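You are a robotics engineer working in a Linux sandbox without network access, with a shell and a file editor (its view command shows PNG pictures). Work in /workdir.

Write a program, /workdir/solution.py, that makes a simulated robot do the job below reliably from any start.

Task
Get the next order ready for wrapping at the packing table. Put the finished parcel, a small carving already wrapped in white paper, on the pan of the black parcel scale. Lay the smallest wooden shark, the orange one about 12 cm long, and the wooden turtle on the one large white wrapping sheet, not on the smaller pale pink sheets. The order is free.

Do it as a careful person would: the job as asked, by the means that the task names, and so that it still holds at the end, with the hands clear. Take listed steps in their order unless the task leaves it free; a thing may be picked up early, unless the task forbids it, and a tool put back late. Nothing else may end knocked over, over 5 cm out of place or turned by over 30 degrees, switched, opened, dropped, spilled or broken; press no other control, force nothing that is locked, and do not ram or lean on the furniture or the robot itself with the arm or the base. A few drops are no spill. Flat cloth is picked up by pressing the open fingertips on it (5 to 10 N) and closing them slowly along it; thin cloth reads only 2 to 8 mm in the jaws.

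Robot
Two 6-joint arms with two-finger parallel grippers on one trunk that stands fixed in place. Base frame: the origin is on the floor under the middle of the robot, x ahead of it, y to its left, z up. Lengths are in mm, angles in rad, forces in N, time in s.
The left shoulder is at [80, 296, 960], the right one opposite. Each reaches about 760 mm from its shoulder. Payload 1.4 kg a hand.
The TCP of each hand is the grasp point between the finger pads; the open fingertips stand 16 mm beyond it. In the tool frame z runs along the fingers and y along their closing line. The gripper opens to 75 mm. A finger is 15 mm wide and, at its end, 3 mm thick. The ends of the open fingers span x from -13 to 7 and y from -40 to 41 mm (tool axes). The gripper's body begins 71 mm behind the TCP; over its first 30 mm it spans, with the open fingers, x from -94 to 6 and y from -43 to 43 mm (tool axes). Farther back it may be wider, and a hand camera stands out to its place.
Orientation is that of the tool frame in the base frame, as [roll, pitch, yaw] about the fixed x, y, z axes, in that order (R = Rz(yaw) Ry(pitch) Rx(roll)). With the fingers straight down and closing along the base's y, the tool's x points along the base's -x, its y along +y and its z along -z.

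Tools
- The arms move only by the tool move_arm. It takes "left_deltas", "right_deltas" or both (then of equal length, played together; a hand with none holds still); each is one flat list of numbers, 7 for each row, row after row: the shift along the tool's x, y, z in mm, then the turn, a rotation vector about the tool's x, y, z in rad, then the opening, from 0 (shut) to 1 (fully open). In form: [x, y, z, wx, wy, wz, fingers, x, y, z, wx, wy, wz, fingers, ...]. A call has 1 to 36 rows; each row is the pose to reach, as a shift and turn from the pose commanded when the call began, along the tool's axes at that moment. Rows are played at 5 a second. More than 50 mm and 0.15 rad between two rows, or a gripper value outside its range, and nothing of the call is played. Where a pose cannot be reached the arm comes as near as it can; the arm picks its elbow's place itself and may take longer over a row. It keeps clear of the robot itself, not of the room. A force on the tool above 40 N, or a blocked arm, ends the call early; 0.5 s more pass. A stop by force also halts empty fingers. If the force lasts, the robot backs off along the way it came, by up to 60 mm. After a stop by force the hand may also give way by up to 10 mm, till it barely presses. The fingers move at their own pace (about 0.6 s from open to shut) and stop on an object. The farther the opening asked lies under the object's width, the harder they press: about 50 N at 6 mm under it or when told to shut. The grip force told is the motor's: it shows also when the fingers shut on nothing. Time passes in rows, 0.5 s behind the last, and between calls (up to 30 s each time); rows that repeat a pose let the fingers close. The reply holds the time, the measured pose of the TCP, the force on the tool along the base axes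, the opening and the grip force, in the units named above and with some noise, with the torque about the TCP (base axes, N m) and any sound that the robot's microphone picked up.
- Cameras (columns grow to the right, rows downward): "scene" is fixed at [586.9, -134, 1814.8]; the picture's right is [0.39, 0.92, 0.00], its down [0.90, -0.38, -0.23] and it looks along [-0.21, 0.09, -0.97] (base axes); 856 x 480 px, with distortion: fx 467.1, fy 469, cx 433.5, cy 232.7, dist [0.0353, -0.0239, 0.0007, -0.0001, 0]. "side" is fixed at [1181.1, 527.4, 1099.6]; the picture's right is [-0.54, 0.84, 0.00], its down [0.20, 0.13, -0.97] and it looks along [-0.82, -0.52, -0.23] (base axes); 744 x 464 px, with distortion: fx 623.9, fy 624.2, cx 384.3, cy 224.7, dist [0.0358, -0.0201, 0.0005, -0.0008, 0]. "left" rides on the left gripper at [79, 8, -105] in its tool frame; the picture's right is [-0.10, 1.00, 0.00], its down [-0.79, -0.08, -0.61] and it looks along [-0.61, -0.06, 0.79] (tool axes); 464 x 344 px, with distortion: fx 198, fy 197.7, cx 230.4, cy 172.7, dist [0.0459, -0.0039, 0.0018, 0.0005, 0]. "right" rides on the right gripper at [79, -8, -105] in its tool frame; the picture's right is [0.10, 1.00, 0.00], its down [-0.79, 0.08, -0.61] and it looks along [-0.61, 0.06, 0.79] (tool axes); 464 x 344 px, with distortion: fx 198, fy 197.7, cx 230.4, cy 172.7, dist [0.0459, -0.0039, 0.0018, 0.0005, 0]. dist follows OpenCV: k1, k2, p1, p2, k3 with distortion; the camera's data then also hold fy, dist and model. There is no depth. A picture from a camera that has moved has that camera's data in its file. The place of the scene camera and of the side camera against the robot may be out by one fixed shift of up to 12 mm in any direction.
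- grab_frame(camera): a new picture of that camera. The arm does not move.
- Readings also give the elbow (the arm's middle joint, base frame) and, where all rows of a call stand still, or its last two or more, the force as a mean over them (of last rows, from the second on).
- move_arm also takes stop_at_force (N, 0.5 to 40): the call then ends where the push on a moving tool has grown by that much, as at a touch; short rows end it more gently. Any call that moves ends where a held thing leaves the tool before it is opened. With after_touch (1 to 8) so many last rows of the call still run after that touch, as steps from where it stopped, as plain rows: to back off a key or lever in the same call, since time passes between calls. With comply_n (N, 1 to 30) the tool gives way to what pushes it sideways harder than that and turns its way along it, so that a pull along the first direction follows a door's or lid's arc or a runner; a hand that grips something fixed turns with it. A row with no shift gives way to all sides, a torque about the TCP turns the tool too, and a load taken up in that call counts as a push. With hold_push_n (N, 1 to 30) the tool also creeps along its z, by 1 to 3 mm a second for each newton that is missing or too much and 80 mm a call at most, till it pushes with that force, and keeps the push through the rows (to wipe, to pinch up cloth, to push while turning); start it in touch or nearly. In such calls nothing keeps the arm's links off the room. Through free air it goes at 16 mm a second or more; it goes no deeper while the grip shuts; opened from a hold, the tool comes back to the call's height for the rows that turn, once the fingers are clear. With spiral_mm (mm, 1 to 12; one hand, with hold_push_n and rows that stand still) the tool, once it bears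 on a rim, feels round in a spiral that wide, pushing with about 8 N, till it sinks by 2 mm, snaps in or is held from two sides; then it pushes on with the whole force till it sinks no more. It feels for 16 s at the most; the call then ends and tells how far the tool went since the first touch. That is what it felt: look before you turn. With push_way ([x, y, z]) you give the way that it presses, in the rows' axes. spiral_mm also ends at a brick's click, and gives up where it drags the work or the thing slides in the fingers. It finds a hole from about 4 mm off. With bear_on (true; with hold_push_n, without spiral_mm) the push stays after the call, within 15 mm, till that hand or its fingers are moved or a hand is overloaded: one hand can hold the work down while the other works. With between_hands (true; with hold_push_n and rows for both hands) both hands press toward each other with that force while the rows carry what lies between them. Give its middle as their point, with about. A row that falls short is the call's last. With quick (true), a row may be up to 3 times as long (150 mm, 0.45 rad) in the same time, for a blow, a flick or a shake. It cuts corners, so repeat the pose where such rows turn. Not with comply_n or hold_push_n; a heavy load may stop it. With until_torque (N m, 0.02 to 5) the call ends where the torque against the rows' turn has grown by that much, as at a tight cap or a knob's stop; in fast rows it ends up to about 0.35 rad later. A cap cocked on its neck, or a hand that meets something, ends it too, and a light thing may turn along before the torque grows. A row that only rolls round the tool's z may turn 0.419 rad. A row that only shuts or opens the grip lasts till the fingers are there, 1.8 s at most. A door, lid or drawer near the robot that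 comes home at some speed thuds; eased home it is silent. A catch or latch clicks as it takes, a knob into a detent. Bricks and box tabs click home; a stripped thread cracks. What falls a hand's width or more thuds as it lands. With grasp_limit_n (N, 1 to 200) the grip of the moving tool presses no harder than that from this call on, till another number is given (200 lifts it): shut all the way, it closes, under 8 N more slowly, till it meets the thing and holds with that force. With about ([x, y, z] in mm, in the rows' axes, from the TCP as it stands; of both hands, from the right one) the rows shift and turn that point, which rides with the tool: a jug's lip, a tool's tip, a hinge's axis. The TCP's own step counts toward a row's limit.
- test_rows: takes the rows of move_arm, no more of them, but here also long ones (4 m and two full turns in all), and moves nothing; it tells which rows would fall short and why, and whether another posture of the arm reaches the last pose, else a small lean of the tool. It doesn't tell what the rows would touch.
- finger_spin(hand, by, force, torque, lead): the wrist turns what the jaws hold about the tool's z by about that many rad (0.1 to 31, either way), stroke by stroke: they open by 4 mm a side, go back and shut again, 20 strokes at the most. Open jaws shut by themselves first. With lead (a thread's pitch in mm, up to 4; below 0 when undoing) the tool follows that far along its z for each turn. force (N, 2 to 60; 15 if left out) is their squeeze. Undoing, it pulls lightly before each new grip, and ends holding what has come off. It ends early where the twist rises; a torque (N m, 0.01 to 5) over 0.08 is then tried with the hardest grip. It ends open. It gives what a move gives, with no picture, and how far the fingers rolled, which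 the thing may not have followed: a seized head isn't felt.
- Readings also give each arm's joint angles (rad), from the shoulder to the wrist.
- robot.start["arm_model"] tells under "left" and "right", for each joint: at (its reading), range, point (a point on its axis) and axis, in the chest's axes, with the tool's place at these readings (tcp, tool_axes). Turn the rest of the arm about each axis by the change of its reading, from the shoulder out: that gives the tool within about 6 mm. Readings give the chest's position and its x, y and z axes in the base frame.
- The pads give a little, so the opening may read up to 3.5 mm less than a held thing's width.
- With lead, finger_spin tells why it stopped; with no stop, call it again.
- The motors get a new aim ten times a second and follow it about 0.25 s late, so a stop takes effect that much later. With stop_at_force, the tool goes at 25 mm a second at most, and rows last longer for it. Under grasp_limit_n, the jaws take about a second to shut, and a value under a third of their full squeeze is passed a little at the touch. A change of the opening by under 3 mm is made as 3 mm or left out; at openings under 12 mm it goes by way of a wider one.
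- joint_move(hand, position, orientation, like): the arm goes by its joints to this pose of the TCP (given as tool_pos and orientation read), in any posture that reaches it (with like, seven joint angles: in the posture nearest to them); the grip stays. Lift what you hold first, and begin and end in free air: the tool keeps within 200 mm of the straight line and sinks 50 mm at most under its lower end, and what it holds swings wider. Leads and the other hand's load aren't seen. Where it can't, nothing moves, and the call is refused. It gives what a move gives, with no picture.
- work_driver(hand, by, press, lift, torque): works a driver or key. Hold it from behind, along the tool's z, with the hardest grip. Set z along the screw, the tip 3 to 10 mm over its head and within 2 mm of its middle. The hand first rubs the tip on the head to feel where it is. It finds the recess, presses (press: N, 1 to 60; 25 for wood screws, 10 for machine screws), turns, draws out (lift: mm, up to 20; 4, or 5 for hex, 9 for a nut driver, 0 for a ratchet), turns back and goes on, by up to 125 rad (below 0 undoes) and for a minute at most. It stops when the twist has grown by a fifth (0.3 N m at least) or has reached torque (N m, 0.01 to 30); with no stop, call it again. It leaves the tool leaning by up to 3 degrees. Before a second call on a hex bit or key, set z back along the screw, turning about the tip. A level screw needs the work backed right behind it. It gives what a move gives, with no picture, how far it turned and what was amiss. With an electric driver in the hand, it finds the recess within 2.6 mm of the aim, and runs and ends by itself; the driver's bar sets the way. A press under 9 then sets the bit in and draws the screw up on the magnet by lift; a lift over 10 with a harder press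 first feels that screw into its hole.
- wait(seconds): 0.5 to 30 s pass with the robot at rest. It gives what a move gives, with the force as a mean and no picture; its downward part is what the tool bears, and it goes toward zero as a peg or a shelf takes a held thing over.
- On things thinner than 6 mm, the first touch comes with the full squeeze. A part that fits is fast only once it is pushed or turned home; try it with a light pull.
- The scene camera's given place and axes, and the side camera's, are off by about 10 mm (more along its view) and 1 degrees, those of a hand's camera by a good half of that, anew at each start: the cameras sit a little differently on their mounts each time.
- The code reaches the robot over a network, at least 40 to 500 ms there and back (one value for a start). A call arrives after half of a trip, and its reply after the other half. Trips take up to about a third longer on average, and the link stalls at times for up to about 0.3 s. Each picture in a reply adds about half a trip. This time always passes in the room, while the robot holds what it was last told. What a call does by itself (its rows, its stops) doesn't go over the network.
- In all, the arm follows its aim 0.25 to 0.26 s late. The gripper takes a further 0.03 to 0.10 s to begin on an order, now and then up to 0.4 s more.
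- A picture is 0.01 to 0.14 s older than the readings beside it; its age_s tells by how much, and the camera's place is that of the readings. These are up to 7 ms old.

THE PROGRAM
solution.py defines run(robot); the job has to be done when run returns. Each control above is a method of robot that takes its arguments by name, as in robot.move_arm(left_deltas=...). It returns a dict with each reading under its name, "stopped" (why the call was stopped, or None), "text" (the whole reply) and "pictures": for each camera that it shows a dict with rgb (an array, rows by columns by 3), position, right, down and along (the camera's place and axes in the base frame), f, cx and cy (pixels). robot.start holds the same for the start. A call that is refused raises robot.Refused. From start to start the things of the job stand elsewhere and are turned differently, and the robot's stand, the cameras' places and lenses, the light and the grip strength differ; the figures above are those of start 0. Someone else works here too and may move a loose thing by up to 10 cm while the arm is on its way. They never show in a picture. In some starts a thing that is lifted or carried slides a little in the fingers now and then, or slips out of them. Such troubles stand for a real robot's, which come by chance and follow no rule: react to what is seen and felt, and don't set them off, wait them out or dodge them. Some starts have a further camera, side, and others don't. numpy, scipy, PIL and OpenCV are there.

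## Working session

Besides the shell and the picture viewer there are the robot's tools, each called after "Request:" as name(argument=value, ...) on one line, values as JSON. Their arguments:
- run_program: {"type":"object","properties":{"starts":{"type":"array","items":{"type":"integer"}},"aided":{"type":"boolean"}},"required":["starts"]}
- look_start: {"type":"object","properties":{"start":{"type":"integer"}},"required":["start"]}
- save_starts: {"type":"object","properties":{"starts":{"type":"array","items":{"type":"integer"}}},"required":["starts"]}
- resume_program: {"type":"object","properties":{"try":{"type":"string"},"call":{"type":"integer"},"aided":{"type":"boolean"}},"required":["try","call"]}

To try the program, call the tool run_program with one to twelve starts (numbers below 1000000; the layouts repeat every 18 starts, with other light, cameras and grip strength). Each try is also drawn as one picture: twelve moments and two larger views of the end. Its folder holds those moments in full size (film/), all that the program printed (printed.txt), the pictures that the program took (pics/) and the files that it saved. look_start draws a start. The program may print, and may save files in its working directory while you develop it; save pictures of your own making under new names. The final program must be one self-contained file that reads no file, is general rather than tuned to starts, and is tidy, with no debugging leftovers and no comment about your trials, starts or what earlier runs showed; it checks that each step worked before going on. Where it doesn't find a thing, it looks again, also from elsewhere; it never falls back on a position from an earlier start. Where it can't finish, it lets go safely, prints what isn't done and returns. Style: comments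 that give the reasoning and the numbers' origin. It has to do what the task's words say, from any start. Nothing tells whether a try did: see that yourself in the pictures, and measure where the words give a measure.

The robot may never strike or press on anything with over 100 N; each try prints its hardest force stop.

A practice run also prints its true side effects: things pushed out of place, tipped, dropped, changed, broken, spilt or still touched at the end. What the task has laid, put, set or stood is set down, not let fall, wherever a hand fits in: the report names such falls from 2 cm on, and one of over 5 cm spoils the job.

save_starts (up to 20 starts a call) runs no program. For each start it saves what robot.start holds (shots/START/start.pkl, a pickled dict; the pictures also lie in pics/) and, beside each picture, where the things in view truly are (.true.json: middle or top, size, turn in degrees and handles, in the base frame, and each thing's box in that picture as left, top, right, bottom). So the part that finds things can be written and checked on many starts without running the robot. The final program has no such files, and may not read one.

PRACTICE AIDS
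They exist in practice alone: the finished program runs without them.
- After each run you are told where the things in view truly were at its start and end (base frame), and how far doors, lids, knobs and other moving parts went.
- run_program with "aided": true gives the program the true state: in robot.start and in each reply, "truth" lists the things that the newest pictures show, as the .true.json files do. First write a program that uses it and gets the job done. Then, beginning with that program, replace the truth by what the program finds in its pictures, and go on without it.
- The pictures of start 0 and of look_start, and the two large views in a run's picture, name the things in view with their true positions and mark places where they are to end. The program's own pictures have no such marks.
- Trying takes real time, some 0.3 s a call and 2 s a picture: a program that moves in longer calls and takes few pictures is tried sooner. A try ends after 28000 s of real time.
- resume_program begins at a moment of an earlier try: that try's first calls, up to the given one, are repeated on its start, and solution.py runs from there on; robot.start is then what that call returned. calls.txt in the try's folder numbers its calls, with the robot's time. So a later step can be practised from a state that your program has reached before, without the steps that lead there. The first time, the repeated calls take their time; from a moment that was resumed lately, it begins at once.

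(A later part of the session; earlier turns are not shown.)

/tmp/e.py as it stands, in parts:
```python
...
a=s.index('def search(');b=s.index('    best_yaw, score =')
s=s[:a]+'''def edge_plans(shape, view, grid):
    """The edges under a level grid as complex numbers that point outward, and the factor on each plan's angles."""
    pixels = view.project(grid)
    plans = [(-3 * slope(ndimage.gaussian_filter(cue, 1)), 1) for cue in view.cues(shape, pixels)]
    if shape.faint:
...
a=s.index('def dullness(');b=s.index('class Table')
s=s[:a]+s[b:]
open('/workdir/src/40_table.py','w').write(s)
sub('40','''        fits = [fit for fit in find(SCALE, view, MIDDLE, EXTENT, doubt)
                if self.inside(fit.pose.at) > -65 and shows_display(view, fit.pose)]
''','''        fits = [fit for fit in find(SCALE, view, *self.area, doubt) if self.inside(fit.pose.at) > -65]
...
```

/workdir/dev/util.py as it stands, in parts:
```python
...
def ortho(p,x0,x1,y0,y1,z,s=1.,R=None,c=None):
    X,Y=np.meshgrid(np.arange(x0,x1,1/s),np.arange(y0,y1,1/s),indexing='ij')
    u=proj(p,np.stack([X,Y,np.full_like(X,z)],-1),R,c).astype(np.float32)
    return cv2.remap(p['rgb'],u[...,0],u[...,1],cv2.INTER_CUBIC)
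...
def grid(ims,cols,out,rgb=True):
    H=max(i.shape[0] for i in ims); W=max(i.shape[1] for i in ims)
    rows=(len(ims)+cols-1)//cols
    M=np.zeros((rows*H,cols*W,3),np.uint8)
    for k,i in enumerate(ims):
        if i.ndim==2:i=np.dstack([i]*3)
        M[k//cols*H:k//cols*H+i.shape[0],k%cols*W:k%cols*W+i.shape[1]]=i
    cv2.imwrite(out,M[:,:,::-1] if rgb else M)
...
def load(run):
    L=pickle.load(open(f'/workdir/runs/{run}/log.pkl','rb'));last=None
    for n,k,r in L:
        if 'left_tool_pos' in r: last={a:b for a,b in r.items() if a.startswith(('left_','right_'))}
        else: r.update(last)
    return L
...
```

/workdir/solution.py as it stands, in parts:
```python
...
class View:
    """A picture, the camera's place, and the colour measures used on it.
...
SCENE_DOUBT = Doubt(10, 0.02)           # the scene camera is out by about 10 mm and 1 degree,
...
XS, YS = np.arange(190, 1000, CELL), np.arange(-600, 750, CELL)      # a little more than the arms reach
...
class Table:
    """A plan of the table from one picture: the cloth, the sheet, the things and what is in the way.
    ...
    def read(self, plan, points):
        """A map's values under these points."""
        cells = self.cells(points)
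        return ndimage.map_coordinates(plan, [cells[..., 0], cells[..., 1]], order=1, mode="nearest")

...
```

```bash
cd /workdir; cat src/10_head* src/20_view* src/30_fit*
```

```text
"""Gets an order ready at the packing table.

The parcel goes on the pan of the scale (right hand); the small shark and the
turtle go on the white sheet (left hand).  The scene camera says roughly where
things are.  It and the arm's readings are both off by a centimetre or more, so
each grip is aimed with the hand's own camera, by fitting the thing's outline.
After every step the table is looked at again, and whatever is not in its place
is taken up anew.  Lengths are in mm, angles in rad, all in the base frame.
"""
from dataclasses import dataclass, field
from itertools import product

import cv2
import numpy as np
from scipy import ndimage
from scipy.spatial.transform import Rotation

TABLE_Z = 750.0                   # the table's top; the hand's camera measures it again before each grip
UP = np.array([0.0, 0.0, 1.0])
DEG = np.pi / 180


def turn(vector):
    """The rotation matrix of a rotation vector."""
    return Rotation.from_rotvec(vector).as_matrix()


def turn_of(matrix):
    """The rotation vector of a rotation matrix."""
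    return Rotation.from_matrix(matrix).as_rotvec()


def unit(vectors):
    return vectors / np.maximum(np.linalg.norm(vectors, axis=-1, keepdims=True), 1e-9)


def wrap(angle, period=2 * np.pi):
    return (angle + period / 2) % period - period / 2


@dataclass
class Pose:
    """A place and the three axes there (as columns)."""
    at: np.ndarray
    axes: np.ndarray

    @staticmethod
    def lying(x, y, yaw, z=TABLE_Z):
        return Pose(np.array([x, y, z], float), turn(yaw * UP))

    @property
    def yaw(self):
        return np.arctan2(self.axes[1, 0], self.axes[0, 0])

    def place(self, points):
        """Points given in this frame, in the base frame."""
        return np.asarray(points, float) @ self.axes.T + self.at

    def local(self, points):
        """Points given in the base frame, in this frame."""
        return (np.asarray(points, float) - self.at) @ self.axes

    def __matmul__(self, other):
        """A pose given in this frame, in the base frame."""
        return Pose(self.place(other.at), self.axes @ other.axes)

    def inverse(self):
        return Pose(-self.at @ self.axes, self.axes.T)

    def shifted(self, by):
        return Pose(self.at + by, self.axes)


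# ---------------------------------------------------------------- pictures

class View:
    """A picture, the camera's place, and the colour measures used on it.

    Ratios of the colours change little with light and shade.  The cloth is
    pinkish: white paper is less red and less yellow than it, the wood far redder.
    """

    def __init__(self, picture, close=False):
        self.close = close        # whether it is a hand's, whose shade falls on what it shows
        axes = np.stack([picture["right"], picture["down"], picture["along"]], axis=1)
        self.camera = Pose(np.array(picture["position"], float), turn(turn_of(axes)))
        self.focal = np.array([picture["f"], picture.get("fy", picture["f"])], float)
        self.centre = np.array([picture["cx"], picture["cy"]], float)
        self.dist = np.array(picture.get("dist", np.zeros(5)), float)
        # The 4 keeps the grain of dark pixels out of the ratios.
        rgb = cv2.GaussianBlur(picture["rgb"].astype(np.float32), (0, 0), 0.8) + 4
        red, green, blue = cv2.split(np.log(rgb))
        self.red = red - green
        self.light = green - np.percentile(green, 90)      # about 0 on the lit cloth
        self.sharp = sharp_edges(self.light)
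        # For finding edges: differences over the brightness round about, which
        # a blurred edge crosses half way just where it truly lies.
        around = cv2.GaussianBlur(rgb[..., 1], (0, 0), 6)
        self.wood = (rgb[..., 0] - 1.1 * rgb[..., 1]) / around
        self.dark = -rgb[..., 1] / around
        self.black = -np.exp(self.light)
        # A hand's shade reddens what it looks at.  Black is as colourless as paper, but darker than any shade.
        self.paper = np.interp(self.light, [-2.5, -1.25, 0], [-0.3, 0.1 * close, 0]) - self.red - 0.5 * (green - blue)
        self.clear = np.zeros_like(green)                  # 1 where the room can be seen
        self.clear[2:-2, 2:-2] = 1

    def flat(self, points):
        """Points as a pinhole camera of focal length 1 sees them."""
        local = self.camera.local(points)
        return local[..., :2] / np.maximum(local[..., 2:], 1.0)

    def project(self, points):
        flat = self.flat(points)
        x, y = flat[..., 0], flat[..., 1]
        r2 = np.minimum(x * x + y * y, 3.0)                # the lens model folds back far outside the picture
        k1, k2, p1, p2, k3 = self.dist
        gain = 1 + r2 * (k1 + r2 * (k2 + r2 * k3))
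        bent = np.stack([x * gain + 2 * p1 * x * y + p2 * (r2 + 2 * x * x),
                         y * gain + 2 * p2 * x * y + p1 * (r2 + 2 * y * y)], axis=-1)
        return bent * self.focal + self.centre

    def on_level(self, flat, z):
        """Where the rays through these points of the pinhole picture meet the height z."""
        rays = np.c_[flat, np.ones(len(flat))] @ self.camera.axes.T
        return self.camera.at + rays * (z - self.camera.at[2]) / np.minimum(rays[:, 2:], -0.05)

    def cues(self, shape, pixels):
        """The shape's measures at these pixels, scaled so that a step of 1 is a clear edge."""
        return np.stack([sample(getattr(self, name), pixels) / step for name, step in shape.cues.items()])

    def on_face(self, measure, pose, face):
        """A measure's values all over a level face of a thing that lies in this pose."""
        x, y, z, length, width = face
        steps = np.linspace(-1, 1, 13)
        return sample(measure, self.project(pose.place(level_grid(x + length * steps, y + width * steps, z))))

    def hull(self, points):
        """The polygon round these points in the picture."""
        return cv2.convexHull(self.project(points).clip(-5000, 5000).astype(np.int32))

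    def hide(self, points, margin):
        """Marks what lies behind the hull of these points as not seen."""
        cv2.fillConvexPoly(self.clear, self.hull(points), 0)
        cv2.polylines(self.clear, [self.hull(points)], True, 0, 2 * margin + 1)


def sample(image, pixels):
    """The picture's values at these pixels, 0 outside it."""
    return ndimage.map_coordinates(image, [pixels[..., 1], pixels[..., 0]], order=1)


def slope(image):
    """The rise from column to column and from row to row, as complex numbers."""
    rows, columns = np.gradient(image)
    return columns + 1j * rows


def sharp_edges(light):
    """Sharp edges as complex numbers: their strength (0 to 1), and their angle doubled.

    Doubling lets either side be the paler.  White on white, an edge is a step
    of a few per cent.  That of a shadow is far stronger, but soft: blurring
    the picture hardly flattens it.
    """
    fine, soft = slope(light), slope(cv2.GaussianBlur(light, (0, 0), 2.5))
    strength = np.tanh(np.maximum(np.abs(fine) - 1.25 * np.abs(soft), 0) / 0.006)      # the grain is about 0.003
    return ndimage.gaussian_filter(strength * np.exp(2j * np.angle(fine)), 1.2)


def level_grid(xs, ys, z):
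    return np.stack(np.meshgrid(xs, ys, [z], indexing="ij"), axis=-1)[:, :, 0]


# ---------------------------------------------------------------- fitting outlines

@dataclass
class Doubt:
    """How far a camera's height (mm) and tilt (rad) may be out, and how much less of an outline will do."""
    height: float
    tilt: float
    lenience: float = 0.0


SCENE_DOUBT = Doubt(10, 0.02)           # the scene camera is out by about 10 mm and 1 degree,
HAND_DOUBT = Doubt(12, 0.05)            # a hand by up to a centimetre and 2 to 6 degrees
# Where a thing is expected, or has just been seen, there is little to mistake for it.
AIM_DOUBT = Doubt(12, 0.05, 0.1)
TRACK_DOUBT = Doubt(6, 0.02, 0.25)


@dataclass(order=True)
class Fit:
    """A pose, and the share of the outline that lies on edges there."""
    share: float
    pose: Pose = field(compare=False)


def rim(parts, pose, view, spacing):
    """Points of these parts that lie on their outline in this view, and the outward normals in the picture."""
    eye = pose.local(view.camera.at)
    angles = np.linspace(0, 2 * np.pi, 28, endpoint=False)[:, None, None]
    hulls, points, normals, owners = [], [], [], []
    for number, part in enumerate(parts):
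        # Scaled to a unit ball, an ellipsoid's rim is the circle that the eye's tangents touch.
        towards = unit((eye - part[:, :3]) / part[:, 3:])
        across = unit(np.cross(towards, [0.36, 0.48, 0.8]))
        rims = part[:, :3] + part[:, 3:] * (np.cos(angles) * across + np.sin(angles) * np.cross(towards, across))
        rims = rims.reshape(-1, 3)
        flat = view.flat(pose.place(rims)) * view.focal
        order = cv2.convexHull(flat.astype(np.float32), returnPoints=False)[:, 0]
        order = np.r_[order, order[0]]
        sides = np.diff(flat[order], axis=0)
        run = np.r_[0, np.cumsum(np.linalg.norm(sides, axis=1))]
        steps = np.linspace(0, run[-1], int(np.clip(run[-1] / spacing, 4, 200)), endpoint=False)
        outward = unit(sides[:, ::-1] * [1, -1])
        hulls.append((outward, (outward * flat[order[:-1]]).sum(axis=1)))
        points.append(np.stack([np.interp(steps, run, column) for column in rims[order].T], axis=1))
        normals.append(outward[np.searchsorted(run, steps, side="right") - 1])
        owners.append(np.full(len(steps), number))
    points, normals, owners = map(np.concatenate, (points, normals, owners))
    flat = view.flat(pose.place(points)) * view.focal
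    free = np.ones(len(points), bool)
    for number, (outward, reach) in enumerate(hulls):
        # Where two parts share a stretch of outline, the earlier one keeps it.
        free &= (flat @ outward.T - reach).max(axis=1) > np.where(owners > number, 0.3, -0.3)
    return points[free], normals[free]


def outline(shape, pose, view, spacing=3.0):
    """The rim of the shape and of its panels, with a point every so many pixels."""
    points, normals = rim(shape.parts, pose, view, spacing)
    if shape.panels:
        inner, inward = rim(shape.panels, pose, view, spacing)
        points, normals = np.r_[points, inner], np.r_[normals, -inward]
    return points, normals


def edges_near(shape, view, pixels, normals, reach):
    """How far along each normal the shape's edge lies (pixels), and how clear it is (0 to 1)."""
    offsets = np.arange(-reach - 1.5, reach + 1.6, 0.5)
    spots = pixels[:, None] + offsets[:, None] * normals[:, None]
    profiles = view.cues(shape, spots)
    step = (profiles[..., :-6] - profiles[..., 6:]).max(axis=0)      # inside less outside, 3 pixels apart
    if shape.faint:               # a sharp edge counts if it runs within about 30 degrees of the outline
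        sharp = sample(view.sharp, spots[:, 3:-3]) * (normals @ [1, -1j])[:, None] ** 2
        step = np.maximum(step, 5 * sharp.real - 2 * np.abs(sharp))
    offsets = offsets[3:-3]
    # A faint edge close by beats a strong one far off.
    best = (np.tanh(step / 2) * np.exp(-0.5 * (offsets / reach) ** 2)).argmax(axis=1)
    around = np.maximum(step, 0) ** 3 * (np.abs(offsets - offsets[best, None]) <= 1.5) + 1e-12
    return (around @ offsets) / around.sum(axis=1), step[np.arange(len(best)), best].clip(0, 1)


def refine(shape, pose, view, expected, spreads):
    """Fits the outline to the picture, from a pose near the right one.

    The spreads tell how far the pose may be from the expected one: three along
    the base's axes, then three about the thing's own.
    Hidden stretches of the outline count 0.4, neither for nor against the fit.
    """
    swell, share = 0.0, 0.0       # blur makes an outline wider or narrower all round
    stiffness = np.r_[spreads, 0.5] ** -2.0
    close = np.linalg.norm(pose.at - view.camera.at) < 160           # there a millimetre is over a pixel
    for reach in (16, 12) * int(close) + (8, 6, 4, 3, 3, 2.5):
        local, normals = outline(shape, pose, view)
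        points = pose.place(local)
        pixels = view.project(points)
        seen = (sample(view.clear, pixels + 2 * normals) > 0.99) & (sample(view.clear, pixels - 2 * normals) > 0.99)
        if seen.sum() < max(15, 0.4 * len(seen)):
            return Fit(0.0, pose)
        points, pixels, normals = points[seen], pixels[seen], normals[seen]
        miss, clearness = edges_near(shape, view, pixels + swell * normals, normals, reach)
        share = (np.sum(clearness * (np.abs(miss) < 1.5)) + 0.4 * np.sum(~seen)) / len(seen)
        by_shift = ((view.project(points + np.eye(3)[:, None]) - pixels) * normals).sum(axis=-1).T
        slopes = np.c_[by_shift, np.cross(points - pose.at, by_shift) @ pose.axes, np.ones(len(points))]
        wanted = np.r_[expected.at - pose.at, turn_of(pose.axes.T @ expected.axes), -swell]
        change = np.zeros(7)
        for _ in range(4):
            # Neighbouring points err alike, so each counts as good to 1.5 pixels only.
            weights = clearness / (1 + ((miss - slopes @ change) / (reach / 3)) ** 2) / 1.5 ** 2
            change = np.linalg.solve(slopes.T * weights @ slopes + np.diag(stiffness),
                                     slopes.T * weights @ miss + stiffness * wanted)
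        pose = Pose(pose.at + change[:3], pose.axes @ turn(change[3:6]))
        swell += change[6]
    # A fit that has to strain the height or tilt has probably caught a wrong edge.
    return Fit(share - 0.015 * np.sum(stiffness[:6] * wanted[:6] ** 2), pose)


def edge_plans(shape, view, grid):
    """The edges under a level grid as complex numbers that point outward, and the factor on each plan's angles."""
    pixels = view.project(grid)
    plans = [(-3 * slope(ndimage.gaussian_filter(cue, 1)), 1) for cue in view.cues(shape, pixels)]
    if shape.faint:
        sharp = sample(ndimage.gaussian_filter(view.sharp, 1), pixels)
        normals = np.sqrt(sharp).real * slope(pixels[..., 0]) + np.sqrt(sharp).imag * slope(pixels[..., 1])
        plans.append((5 * ndimage.gaussian_filter(np.abs(sharp) * np.exp(2j * np.angle(normals)), 1), 2))
    seen = ndimage.minimum_filter(sample(view.clear, pixels), 5)
    return [(np.exp(1j * np.angle(plan)) * np.tanh(np.abs(plan)) * seen, factor) for plan, factor in plans]


def channels(numbers):
    """Complex numbers as a picture of two channels, for OpenCV."""
    return np.stack([numbers.real, numbers.imag], axis=-1).astype(np.float32)


def search(shape, view, near, radius, yaws, count):
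    """The level poses round a point whose outlines best follow edges in the picture, best first."""
    pitch, half = shape.radius / 20, 30           # cells of the plan view, and half a pattern in cells
    level = near[2] + shape.height / 3
    dx, dy = (pitch * np.arange(-cells, cells + 1) for cells in (radius / pitch * np.ones(2)).astype(int) + half)
    grid = level_grid(near[0] + dx, near[1] + dy, level)
    plans = [(channels(plan), factor) for plan, factor in edge_plans(shape, view, grid)]
    scores = []
    for yaw in yaws:
        pose = Pose(near, turn(yaw * UP))
        points, normals = outline(shape, pose, view, pitch * view.focal[0] / np.linalg.norm(near - view.camera.at))
        flat = view.flat(pose.place(points))
        spots = view.on_level(flat, level)
        along = view.on_level(flat + 1e-3 * normals[:, ::-1] * [-1, 1], level) - spots
        cells = np.rint((spots - near)[:, :2] / pitch).clip(-half, half).astype(int) + half
        matches = []
        for plan, factor in plans:
            pattern = np.zeros((2 * half + 1, 2 * half + 1), complex)
            np.add.at(pattern, tuple(cells.T), (unit(along) @ [1, -1j, 0]) ** factor / len(cells))
            matches.append(cv2.matchTemplate(plan, channels(pattern), cv2.TM_CCORR))
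        scores.append(np.max(matches, axis=0))
    best_yaw, score = np.argmax(scores, axis=0), np.max(scores, axis=0)
    peaks = np.argwhere((score == ndimage.maximum_filter(score, 7)) & (score >= 0.6 * score.max()))
    peaks = peaks[np.argsort(-score[tuple(peaks.T)])[:count]]
    return [Pose(near + [dx[i + half], dy[j + half], 0], turn(yaws[best_yaw[i, j]] * UP)) for i, j in peaks]


def has_its_colours(thing, view, pose):
    """Whether what lies within an outline is like the thing.  The carvings' outlines are telling enough."""
    def usual(measure, face):
        return np.median(view.on_face(measure, pose, face))

    if thing is PARCEL:           # neither the black scale nor brown cardboard
        return usual(view.light, PARCEL_TOP) > -1.35 and usual(view.paper, PARCEL_TOP) > -0.3
    if thing is SCALE:            # its display is about three times as bright as its body; a dark box has none
        return usual(view.light, DISPLAY) - usual(view.light, SCALE_TOP) > 0.6 and usual(view.red, SCALE_TOP) < 0.25
    return True


def find(thing, view, near, radius, doubt, yaw=None):
    """The fits of the thing that are good enough, within the radius of a point on what it lies on.

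    Without a yaw the thing may lie any way round.
    """
    spreads = [30, 30, doubt.height, doubt.tilt, doubt.tilt, 0.3]
    fits = []
    for shape in thing.shapes:
        if yaw is None:
            roughs = search(shape, view, near, radius, np.arange(0, 360, 10) * DEG, 10 if shape.faint else 5)
            # The rough search easily mistakes head for tail, and the sides of the nearly square scale for its ends.
            flips = np.arange(0, 360, 90 if thing is SCALE else 180) * DEG
            guesses = []
            areas = [(rough.at, shape.radius / 2.5, rough.yaw + flip) for rough, flip in product(roughs, flips)]
        else:
            guesses, areas = [Pose(near, turn(yaw * UP))], [(near, radius, yaw)]
        for at, within, middle in areas:
            guesses += search(shape, view, at, within, middle + np.arange(-12, 13, 4) * DEG, 5 if shape.faint else 3)
        fits += [refine(shape, guess, view, guess, spreads) for guess in guesses]
    least = thing.least_share[view.close] - doubt.lenience
    return [fit for fit in fits if fit.share > least and has_its_colours(thing, view, fit.pose)]
```

```bash
cd /workdir; cat src/50_arm*
```

```text
# ---------------------------------------------------------------- the arms
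#
# A stance of a hand is x, y, z of the TCP, then yaw, lean and roll.  With all
# three at 0 the fingers point down and close along y, the camera behind them.
# Lean tips the fingers forward about their closing line, which adds reach.

DOWN = np.diag([-1.0, 1.0, -1.0])
# Out of the scene camera's way, and with the gripper's body above the carton.
PARKED = {"left": np.array([170, 535, 1000, 65 * DEG, 0, 0]), "right": np.array([255, -410, 1000, -20 * DEG, 0, 0])}
# The hand as balls (x, y, z, radius in the tool's frame): finger bases and rail, camera, wrist.
HAND = np.array([*[[x, y, z, 4] for x, z in product((-90, -42, 2), (-59, -81)) for y in (-70, 70)],
                 [79, 0, -105, 26], [-44, 0, -166, 42]], float)


class Setback(Exception):
    """A step has not worked; the hand lets go, and the table is looked at anew."""


class Slip(Setback):
    """The hand has lost what it held."""


def axes_of(stances):
    angles = stances[..., 3:] * [1, -1, 1]
    return Rotation.from_euler("ZYX", angles.reshape(-1, 3)).as_matrix().reshape(*angles.shape, 3) @ DOWN


def pose_of(stance):
    return Pose(stance[:3], axes_of(stance))


def carried(stances, points):
    """Where points of the tool's frame are in each of these stances."""
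    return stances[..., None, :3] + points @ np.swapaxes(axes_of(stances), -1, -2)


def raised(stances, height):
    return stances + [0, 0, height, 0, 0, 0]


def drawn_back(stances, height):
    """Back along the fingers till so much higher: what lay between them stays in the camera's view."""
    along = axes_of(stances)[..., 2]
    return stances + np.concatenate([along * height / along[..., 2:], 0 * along], axis=-1)


class Arm:
    """One arm.  Its joints are soft, so every move is reckoned from where it was last read."""

    def __init__(self, robot, side):
        self.robot, self.side = robot, side
        self.shoulder = np.array(robot.start["chest position"], float) + [60, 300 if side == "left" else -300, 0]
        self.opening = 1.0
        self.held = None
        self.slant = np.eye(3)              # how the readings are tilted against the true hand
        self.eye, self.eye_share = None, 0.35      # the camera in the tool's frame, and how well that is known
        self.note(robot.start)

    def note(self, reply):
        axes = Rotation.from_euler("xyz", reply[f"{self.side}_orientation"]).as_matrix()
        self.reading = Pose(np.array(reply[f"{self.side}_tool_pos"], float), axes)
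        self.width = reply[f"{self.side}_grip_width"]

    @property
    def pose(self):
        return Pose(self.reading.at, self.slant.T @ self.reading.axes)

    @property
    def stance(self):
        angles = Rotation.from_matrix(self.pose.axes @ DOWN).as_euler("ZYX") * [1, -1, 1]
        return self.unwound(np.r_[self.reading.at, angles])

    def unwound(self, stances):
        """The same stances, their yaw within half a turn of the way the arm points."""
        out = stances[..., :2] - self.shoulder[:2]
        bearing = np.arctan2(out[..., 1], out[..., 0])
        stances = stances.astype(float)
        stances[..., 3] = bearing + wrap(stances[..., 3] - bearing)
        return stances

    def slack(self, stances):
        """How far each stance is from the nearest limit of the arm (mm; a rad counts 200).

        Lengths and ranges are those of robot.start["arm_model"].
        """
        axes = self.slant @ axes_of(stances)
        wrist = stances[..., :3] - axes @ [44, 0, 166.3] - self.shoulder
        radius = np.hypot(wrist[..., 0], wrist[..., 1])
        outward = wrist * [1, 1, 0] / radius[..., None]
        fingers = axes[..., 2]
        pitch = np.arctan2(-fingers[..., 2], (fingers * outward).sum(axis=-1))
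        sideways = np.arcsin((fingers * np.cross(UP, outward)).sum(axis=-1).clip(-1, 1))
        under = -np.sin(pitch)[..., None] * outward - np.cos(pitch)[..., None] * UP
        spin = np.arctan2((under * axes[..., 1]).sum(axis=-1), (under * axes[..., 0]).sum(axis=-1))
        ahead, above = radius - 20 - 74 * np.cos(pitch), wrist[..., 2] + 74 * np.sin(pitch)
        span, upper, fore = np.hypot(ahead, above), 264.0, 252.3
        droop = np.arccos(((span ** 2 + fore ** 2 - upper ** 2) / (2 * span * fore)).clip(-1, 1))
        nod = pitch + np.arctan2(above, ahead) - droop - 0.24
        # Nearer than 180 mm to the shoulder's axis the camera would meet the arm's foot.
        near = np.hypot(*np.moveaxis(stances[..., :2] - self.shoulder[:2], -1, 0)) - 180
        return np.min([upper + fore - span, near, 200 * (1.536 - np.abs(nod)),
                       200 * (1.5 - np.abs(sideways)), 200 * (2.059 - np.abs(spin))], axis=0)

    def play(self, poses, **options):
        """Moves through these poses of the readings, one a row."""
        steps = [self.reading.inverse() @ pose for pose in poses]
        rows = [float(number) for step in steps for number in (*step.at, *turn_of(step.axes), self.opening)]
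        try:
            reply = self.robot.move_arm(**{f"{self.side}_deltas": rows}, **options)
        except self.robot.Refused as refusal:
            raise Setback(f"a move was refused: {refusal}") from refusal
        self.note(reply)
        if self.held and (self.width < 0.5 * self.held.width or "left the tool" in (reply["stopped"] or "")):
            self.held = None
            raise Slip("it slipped out of the fingers")
        if reply["stopped"]:
            raise Setback(reply["stopped"])

    def move(self, goal, pace=35, leg=400):
        """Goes straight to a stance, at `pace` mm a row, taking a new reading every `leg` mm."""
        start, goal = self.stance, self.unwound(goal)
        rows = int(max(np.linalg.norm((goal - start)[:3]) / pace, np.abs(goal - start)[3:].sum() / 0.12)) + 1
        done = 0
        for part in np.array_split(np.arange(rows), -(-rows // min(20, int(leg / pace)))):
            done += len(part)
            stances = np.linspace(self.stance, start + (goal - start) * done / rows, len(part) + 1)[1:]
            poses = [Pose(stance[:3], self.slant @ axes_of(stance)) for stance in stances]
            self.play(poses + poses[-1:])

    def trim(self, goal, within):
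        """Makes up for what friction leaves short: ahead of the hand, across it and in height.

        What is near enough is left alone, for a joint that turns back sticks
        at first, and the others then carry the hand off sideways.
        """
        level, aim = turn(goal[3] * UP), self.reading.at
        for _ in range(4):
            short = (goal[:3] - self.reading.at) @ level
            short[np.abs(short) <= within] = 0
            if not short.any():
                return
            if self.reading.at[2] - aim[2] > 28:   # more than friction accounts for
                raise Setback("the hand rests on something")
            aim = aim + level @ short
            steps = np.linspace(0, level @ short, int(np.linalg.norm(short) / 10) + 2)
            self.play([self.reading.shifted(step) for step in (*steps[1:], steps[-1])])

    def settle(self, goal, within, pace=15):
        self.move(goal, pace)
        self.trim(goal, within)

    def set_fingers(self, opening, rows=3, **options):
        self.opening = opening
        self.play([self.reading] * rows, **options)

    def touch_down(self, expected):
        """Sinks in small steps till the readings fall behind, and takes that push off again.

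        5 mm behind is a push of about 4 N.  Well above the expected height, friction is
        the likelier cause: it holds the arm back by up to 8 mm, and by twice that on
        the first centimetre, where joints that have been lifting have to turn back.
        """
        behind, top = 0.0, self.reading.at[2]
        for _ in range(45):
            before = self.reading.at[2]
            self.play([self.reading.shifted(-3 * UP)] * 2)
            height = self.reading.at[2]
            behind = 0.0 if before - height > 2 else behind + 3 - (before - height)
            if behind > (5 if height < expected + 6 else 14 if height < top - 10 else 25):
                self.play([self.reading.shifted((behind + 3) * UP)] * 2)
                return
        raise Setback("nothing was felt under the hand")

    def lift_off(self):
        """Swings the arm up by 2 degrees about its shoulder, of which friction swallows about two thirds.

        On a straight way up the shoulder would stick while the elbow draws the hand back over the table.
        """
        reach = self.reading.at - self.shoulder
        swing = turn(2 * DEG * unit(np.cross(reach, UP)))
        self.play([Pose(self.shoulder + swing @ reach, swing @ self.reading.axes)] * 2)

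    def look(self):
        """A picture of the hand's camera, the hand itself marked as hiding the room."""
        view = View(self.robot.grab_frame(camera=self.side)["pictures"][self.side], close=True)
        view.clear[2 * len(view.clear) // 3:] = 0              # the gripper's body fills the lowest third
        if self.opening == 1 and self.width > 73:
            self.find_fingers(view)
        view.camera = self.pose @ (self.eye or self.reading.inverse() @ view.camera)
        for part in FINGERS.parts:
            shut = np.sign(part[0, 1]) * (75 - self.width) / 2
            view.hide(self.pose.place(part[:, :3] - [0, shut, 0]), 3)
        return view

    def find_fingers(self, view):
        """The camera sits some mm off its given place; the open fingers in its picture tell how."""
        points, normals = outline(FINGERS, self.reading, view, 5)
        seen = sample(view.clear, view.project(self.reading.place(points)) + [0, 15]) > 0.99
        shifts = np.array(list(product(np.arange(-20, 21, 2.0), repeat=3)))
        pixels = view.project(self.reading.place(points[seen] + shifts[:, None]))
        steps = view.cues(FINGERS, pixels - 2 * normals[seen]) - view.cues(FINGERS, pixels + 2 * normals[seen])
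        guess = self.reading @ Pose(shifts[np.tanh(steps[0]).mean(axis=1).argmax()], np.eye(3))
        fit = refine(FINGERS, guess, view, self.reading, [10, 10, 10, 0.008, 0.008, 0.008])
        if fit.share > self.eye_share:
            self.eye, self.eye_share = fit.pose.inverse() @ view.camera, fit.share

    def sight(self, thing, expected, tracking=False):
        """Where the hand's camera shows a thing near the expected pose, or None.

        Things lie level, so a tilt that is seen is the hand's, and is noted as that.
        """
        view = self.look()
        if tracking:
            fits = [fit for fit in find(thing, view, expected.at, 15, TRACK_DOUBT, expected.yaw)
                    if np.linalg.norm(fit.pose.at - expected.at) < 15]
        else:                     # the scene camera is out by up to 5 cm, and someone may have moved it by 10 more
            fits = (find(thing, view, expected.at, 50, AIM_DOUBT, expected.yaw)
                    or find(thing, view, expected.at, 150, HAND_DOUBT))
        if not fits:
            return None
        seen = max(fits).pose
        tilt = turn(np.cross(UP, seen.axes[:, 2]))
        self.slant = self.slant @ tilt
        level = Pose(self.reading.at + (seen.at - self.reading.at) @ tilt, tilt.T @ seen.axes)
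        return Pose(level.at, turn(level.yaw * UP))
```

View /workdir/runs/026_start305/film.png

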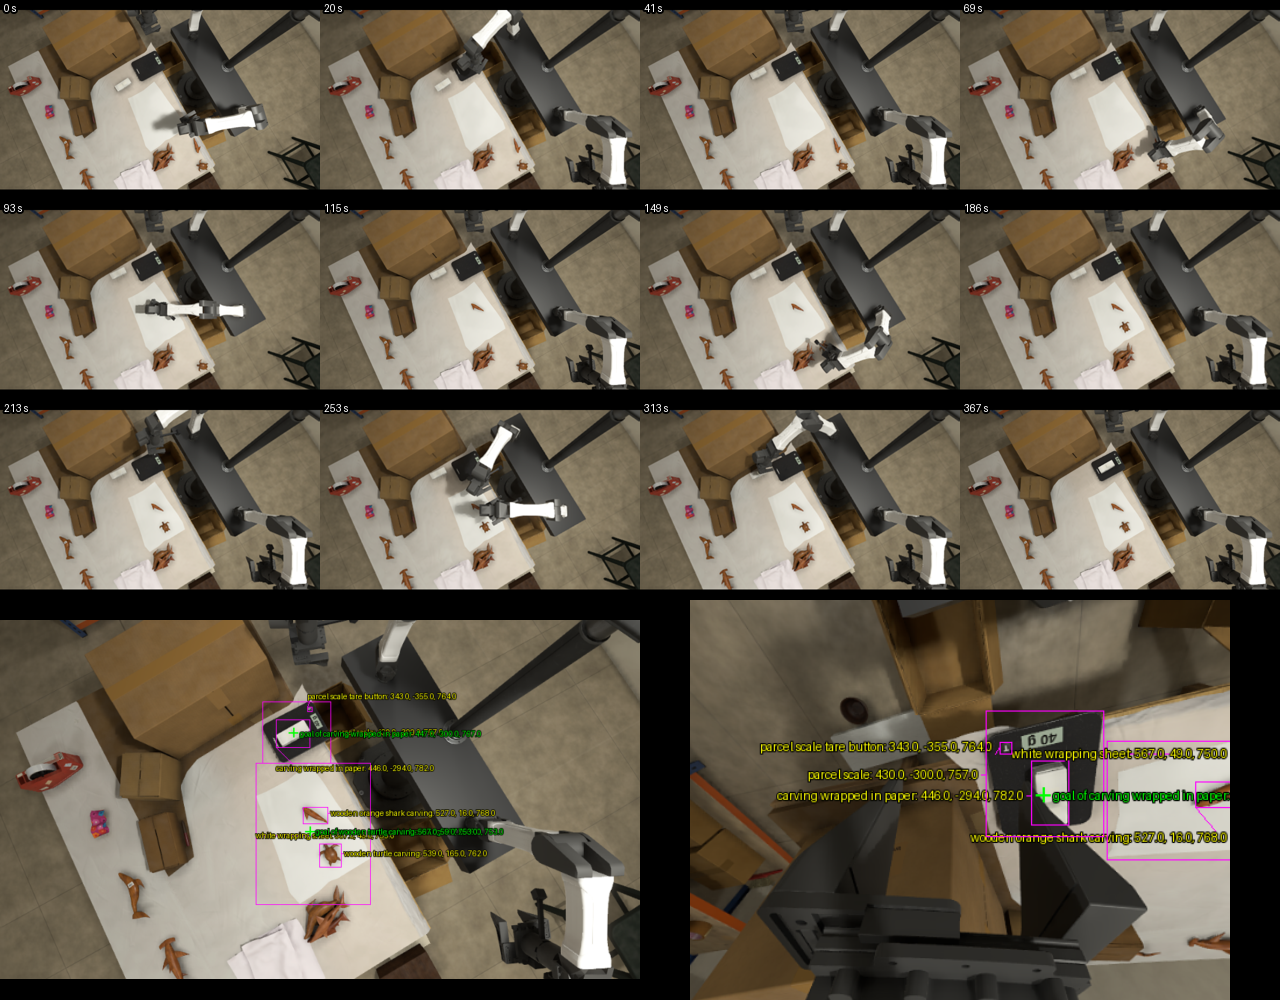

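```bash
cd /workdir; export OMP_NUM_THREADS=1 OPENBLAS_NUM_THREADS=1; cat > dev/d305.py <<'E'
import sys,os; sys.path.insert(0,'/workdir/dev')
from util import *
L={}; exec(open('/workdir/solution.py').read(),L); globals().update({k:v for k,v in L.items() if not k.startswith('__')})
D='/workdir/runs/026_start305/pics/'
def pic(n):
    p=json.load(open(D+n+'.json')); p['rgb']=cv2.imread(D+n+'.png')[:,:,::-1].copy(); return p
t=None; ims=[]
for n in ('005','027','081','132','139','146','179'):
    p=pic(n+'_scene'); v=View(p); t=Table(v,SCENE_DOUBT,t)
    print(n,{k.name:(q.at[:2].round(),round(np.degrees(q.yaw))) for k,q in t.poses.items()})
    c=t.obstacles['carton'][0]; print('   carton edge y',YS[(c>0).any(axis=0)].max())
    ims.append(ortho(p,300,850,-500,-100,770,1.))
grid(ims,4,'/tmp/a.png')
ims=[pic(n+'_right')['rgb'] for n in ('017','019','021','135','142','164','168','182','185','188','190','193')]
grid(ims,4,'/tmp/b.png')
E
python dev/d305.py; cut -c1-150 runs/026_start305/calls.txt | sed -n '14,28p;130,146p;176,196p'
```

```text
005 {'scale': (array([ 443., -296.]), 0), 'parcel': (array([ 676., -253.]), 6), 'shark': (array([409., 394.]), 78), 'turtle': (array([437., 538.]), -37)}
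   carton edge y -438.0
027 {'scale': (array([ 443., -296.]), 0), 'parcel': (array([ 668., -349.]), 175), 'shark': (array([409., 394.]), 78), 'turtle': (array([437., 538.]), -37)}
   carton edge y -438.0
081 {'scale': (array([ 443., -296.]), 0), 'parcel': (array([ 668., -350.]), -5), 'shark': (array([531.,  17.]), -56), 'turtle': (array([437., 538.]), -37)}
   carton edge y -438.0
132 {'scale': (array([ 443., -296.]), 0), 'parcel': (array([652., 291.]), 5), 'shark': (array([532.,  17.]), -57), 'turtle': (array([545., 174.]), -89)}
   carton edge y -438.0
139 {'scale': (array([ 443., -296.]), 0), 'parcel': (array([653., 291.]), 6), 'shark': (array([532.,  17.]), -57), 'turtle': (array([545., 174.]), -89)}
   carton edge y -438.0
146 {'scale': (array([ 443., -296.]), 0), 'shark': (array([532.,  17.]), -57), 'turtle': (array([545., 174.]), -89)}
   carton edge y -438.0
179 {'scale': (array([ 443., -296.]), 0), 'parcel': (array([ 668., -349.]), -5), 'shark': (array([532.,  17.]), -57), 'turtle': (array([545., 174.]), -89)}
   carton edge y -438.0
14 29.1 s move_arm
15 29.5 s grab_frame
16 31.9 s move_arm
17 32.2 s grab_frame
18 34.3 s move_arm
19 37.5 s move_arm
20 40.5 s move_arm
21 40.8 s grab_frame
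22 50.2 s move_arm
23 52.3 s move_arm
24 52.6 s grab_frame
25 54.6 s move_arm
26 54.9 s grab_frame
27 57.1 s move_arm
28 57.5 s grab_frame
130 252.8 s move_arm
131 253.2 s grab_frame
132 260.5 s move_arm
133 261.9 s move_arm
134 262.3 s grab_frame
135 268.9 s move_arm
136 270.6 s move_arm
137 270.9 s grab_frame
138 280.0 s move_arm
139 283.3 s move_arm
140 285.9 s move_arm
141 287.8 s move_arm
142 289.8 s move_arm
143 291.7 s move_arm
144 292.0 s grab_frame
145 294.4 s move_arm
146 296.0 s move_arm
176 345.5 s move_arm
177 346.7 s move_arm
178 347.9 s move_arm
179 349.7 s move_arm
180 351.0 s move_arm
181 352.8 s move_arm
182 354.0 s move_arm
183 355.6 s move_arm
184 356.9 s move_arm
185 358.5 s move_arm
186 359.9 s move_arm
187 361.0 s move_arm
188 363.0 s move_arm
189 366.1 s move_arm
190 366.5 s grab_frame
```

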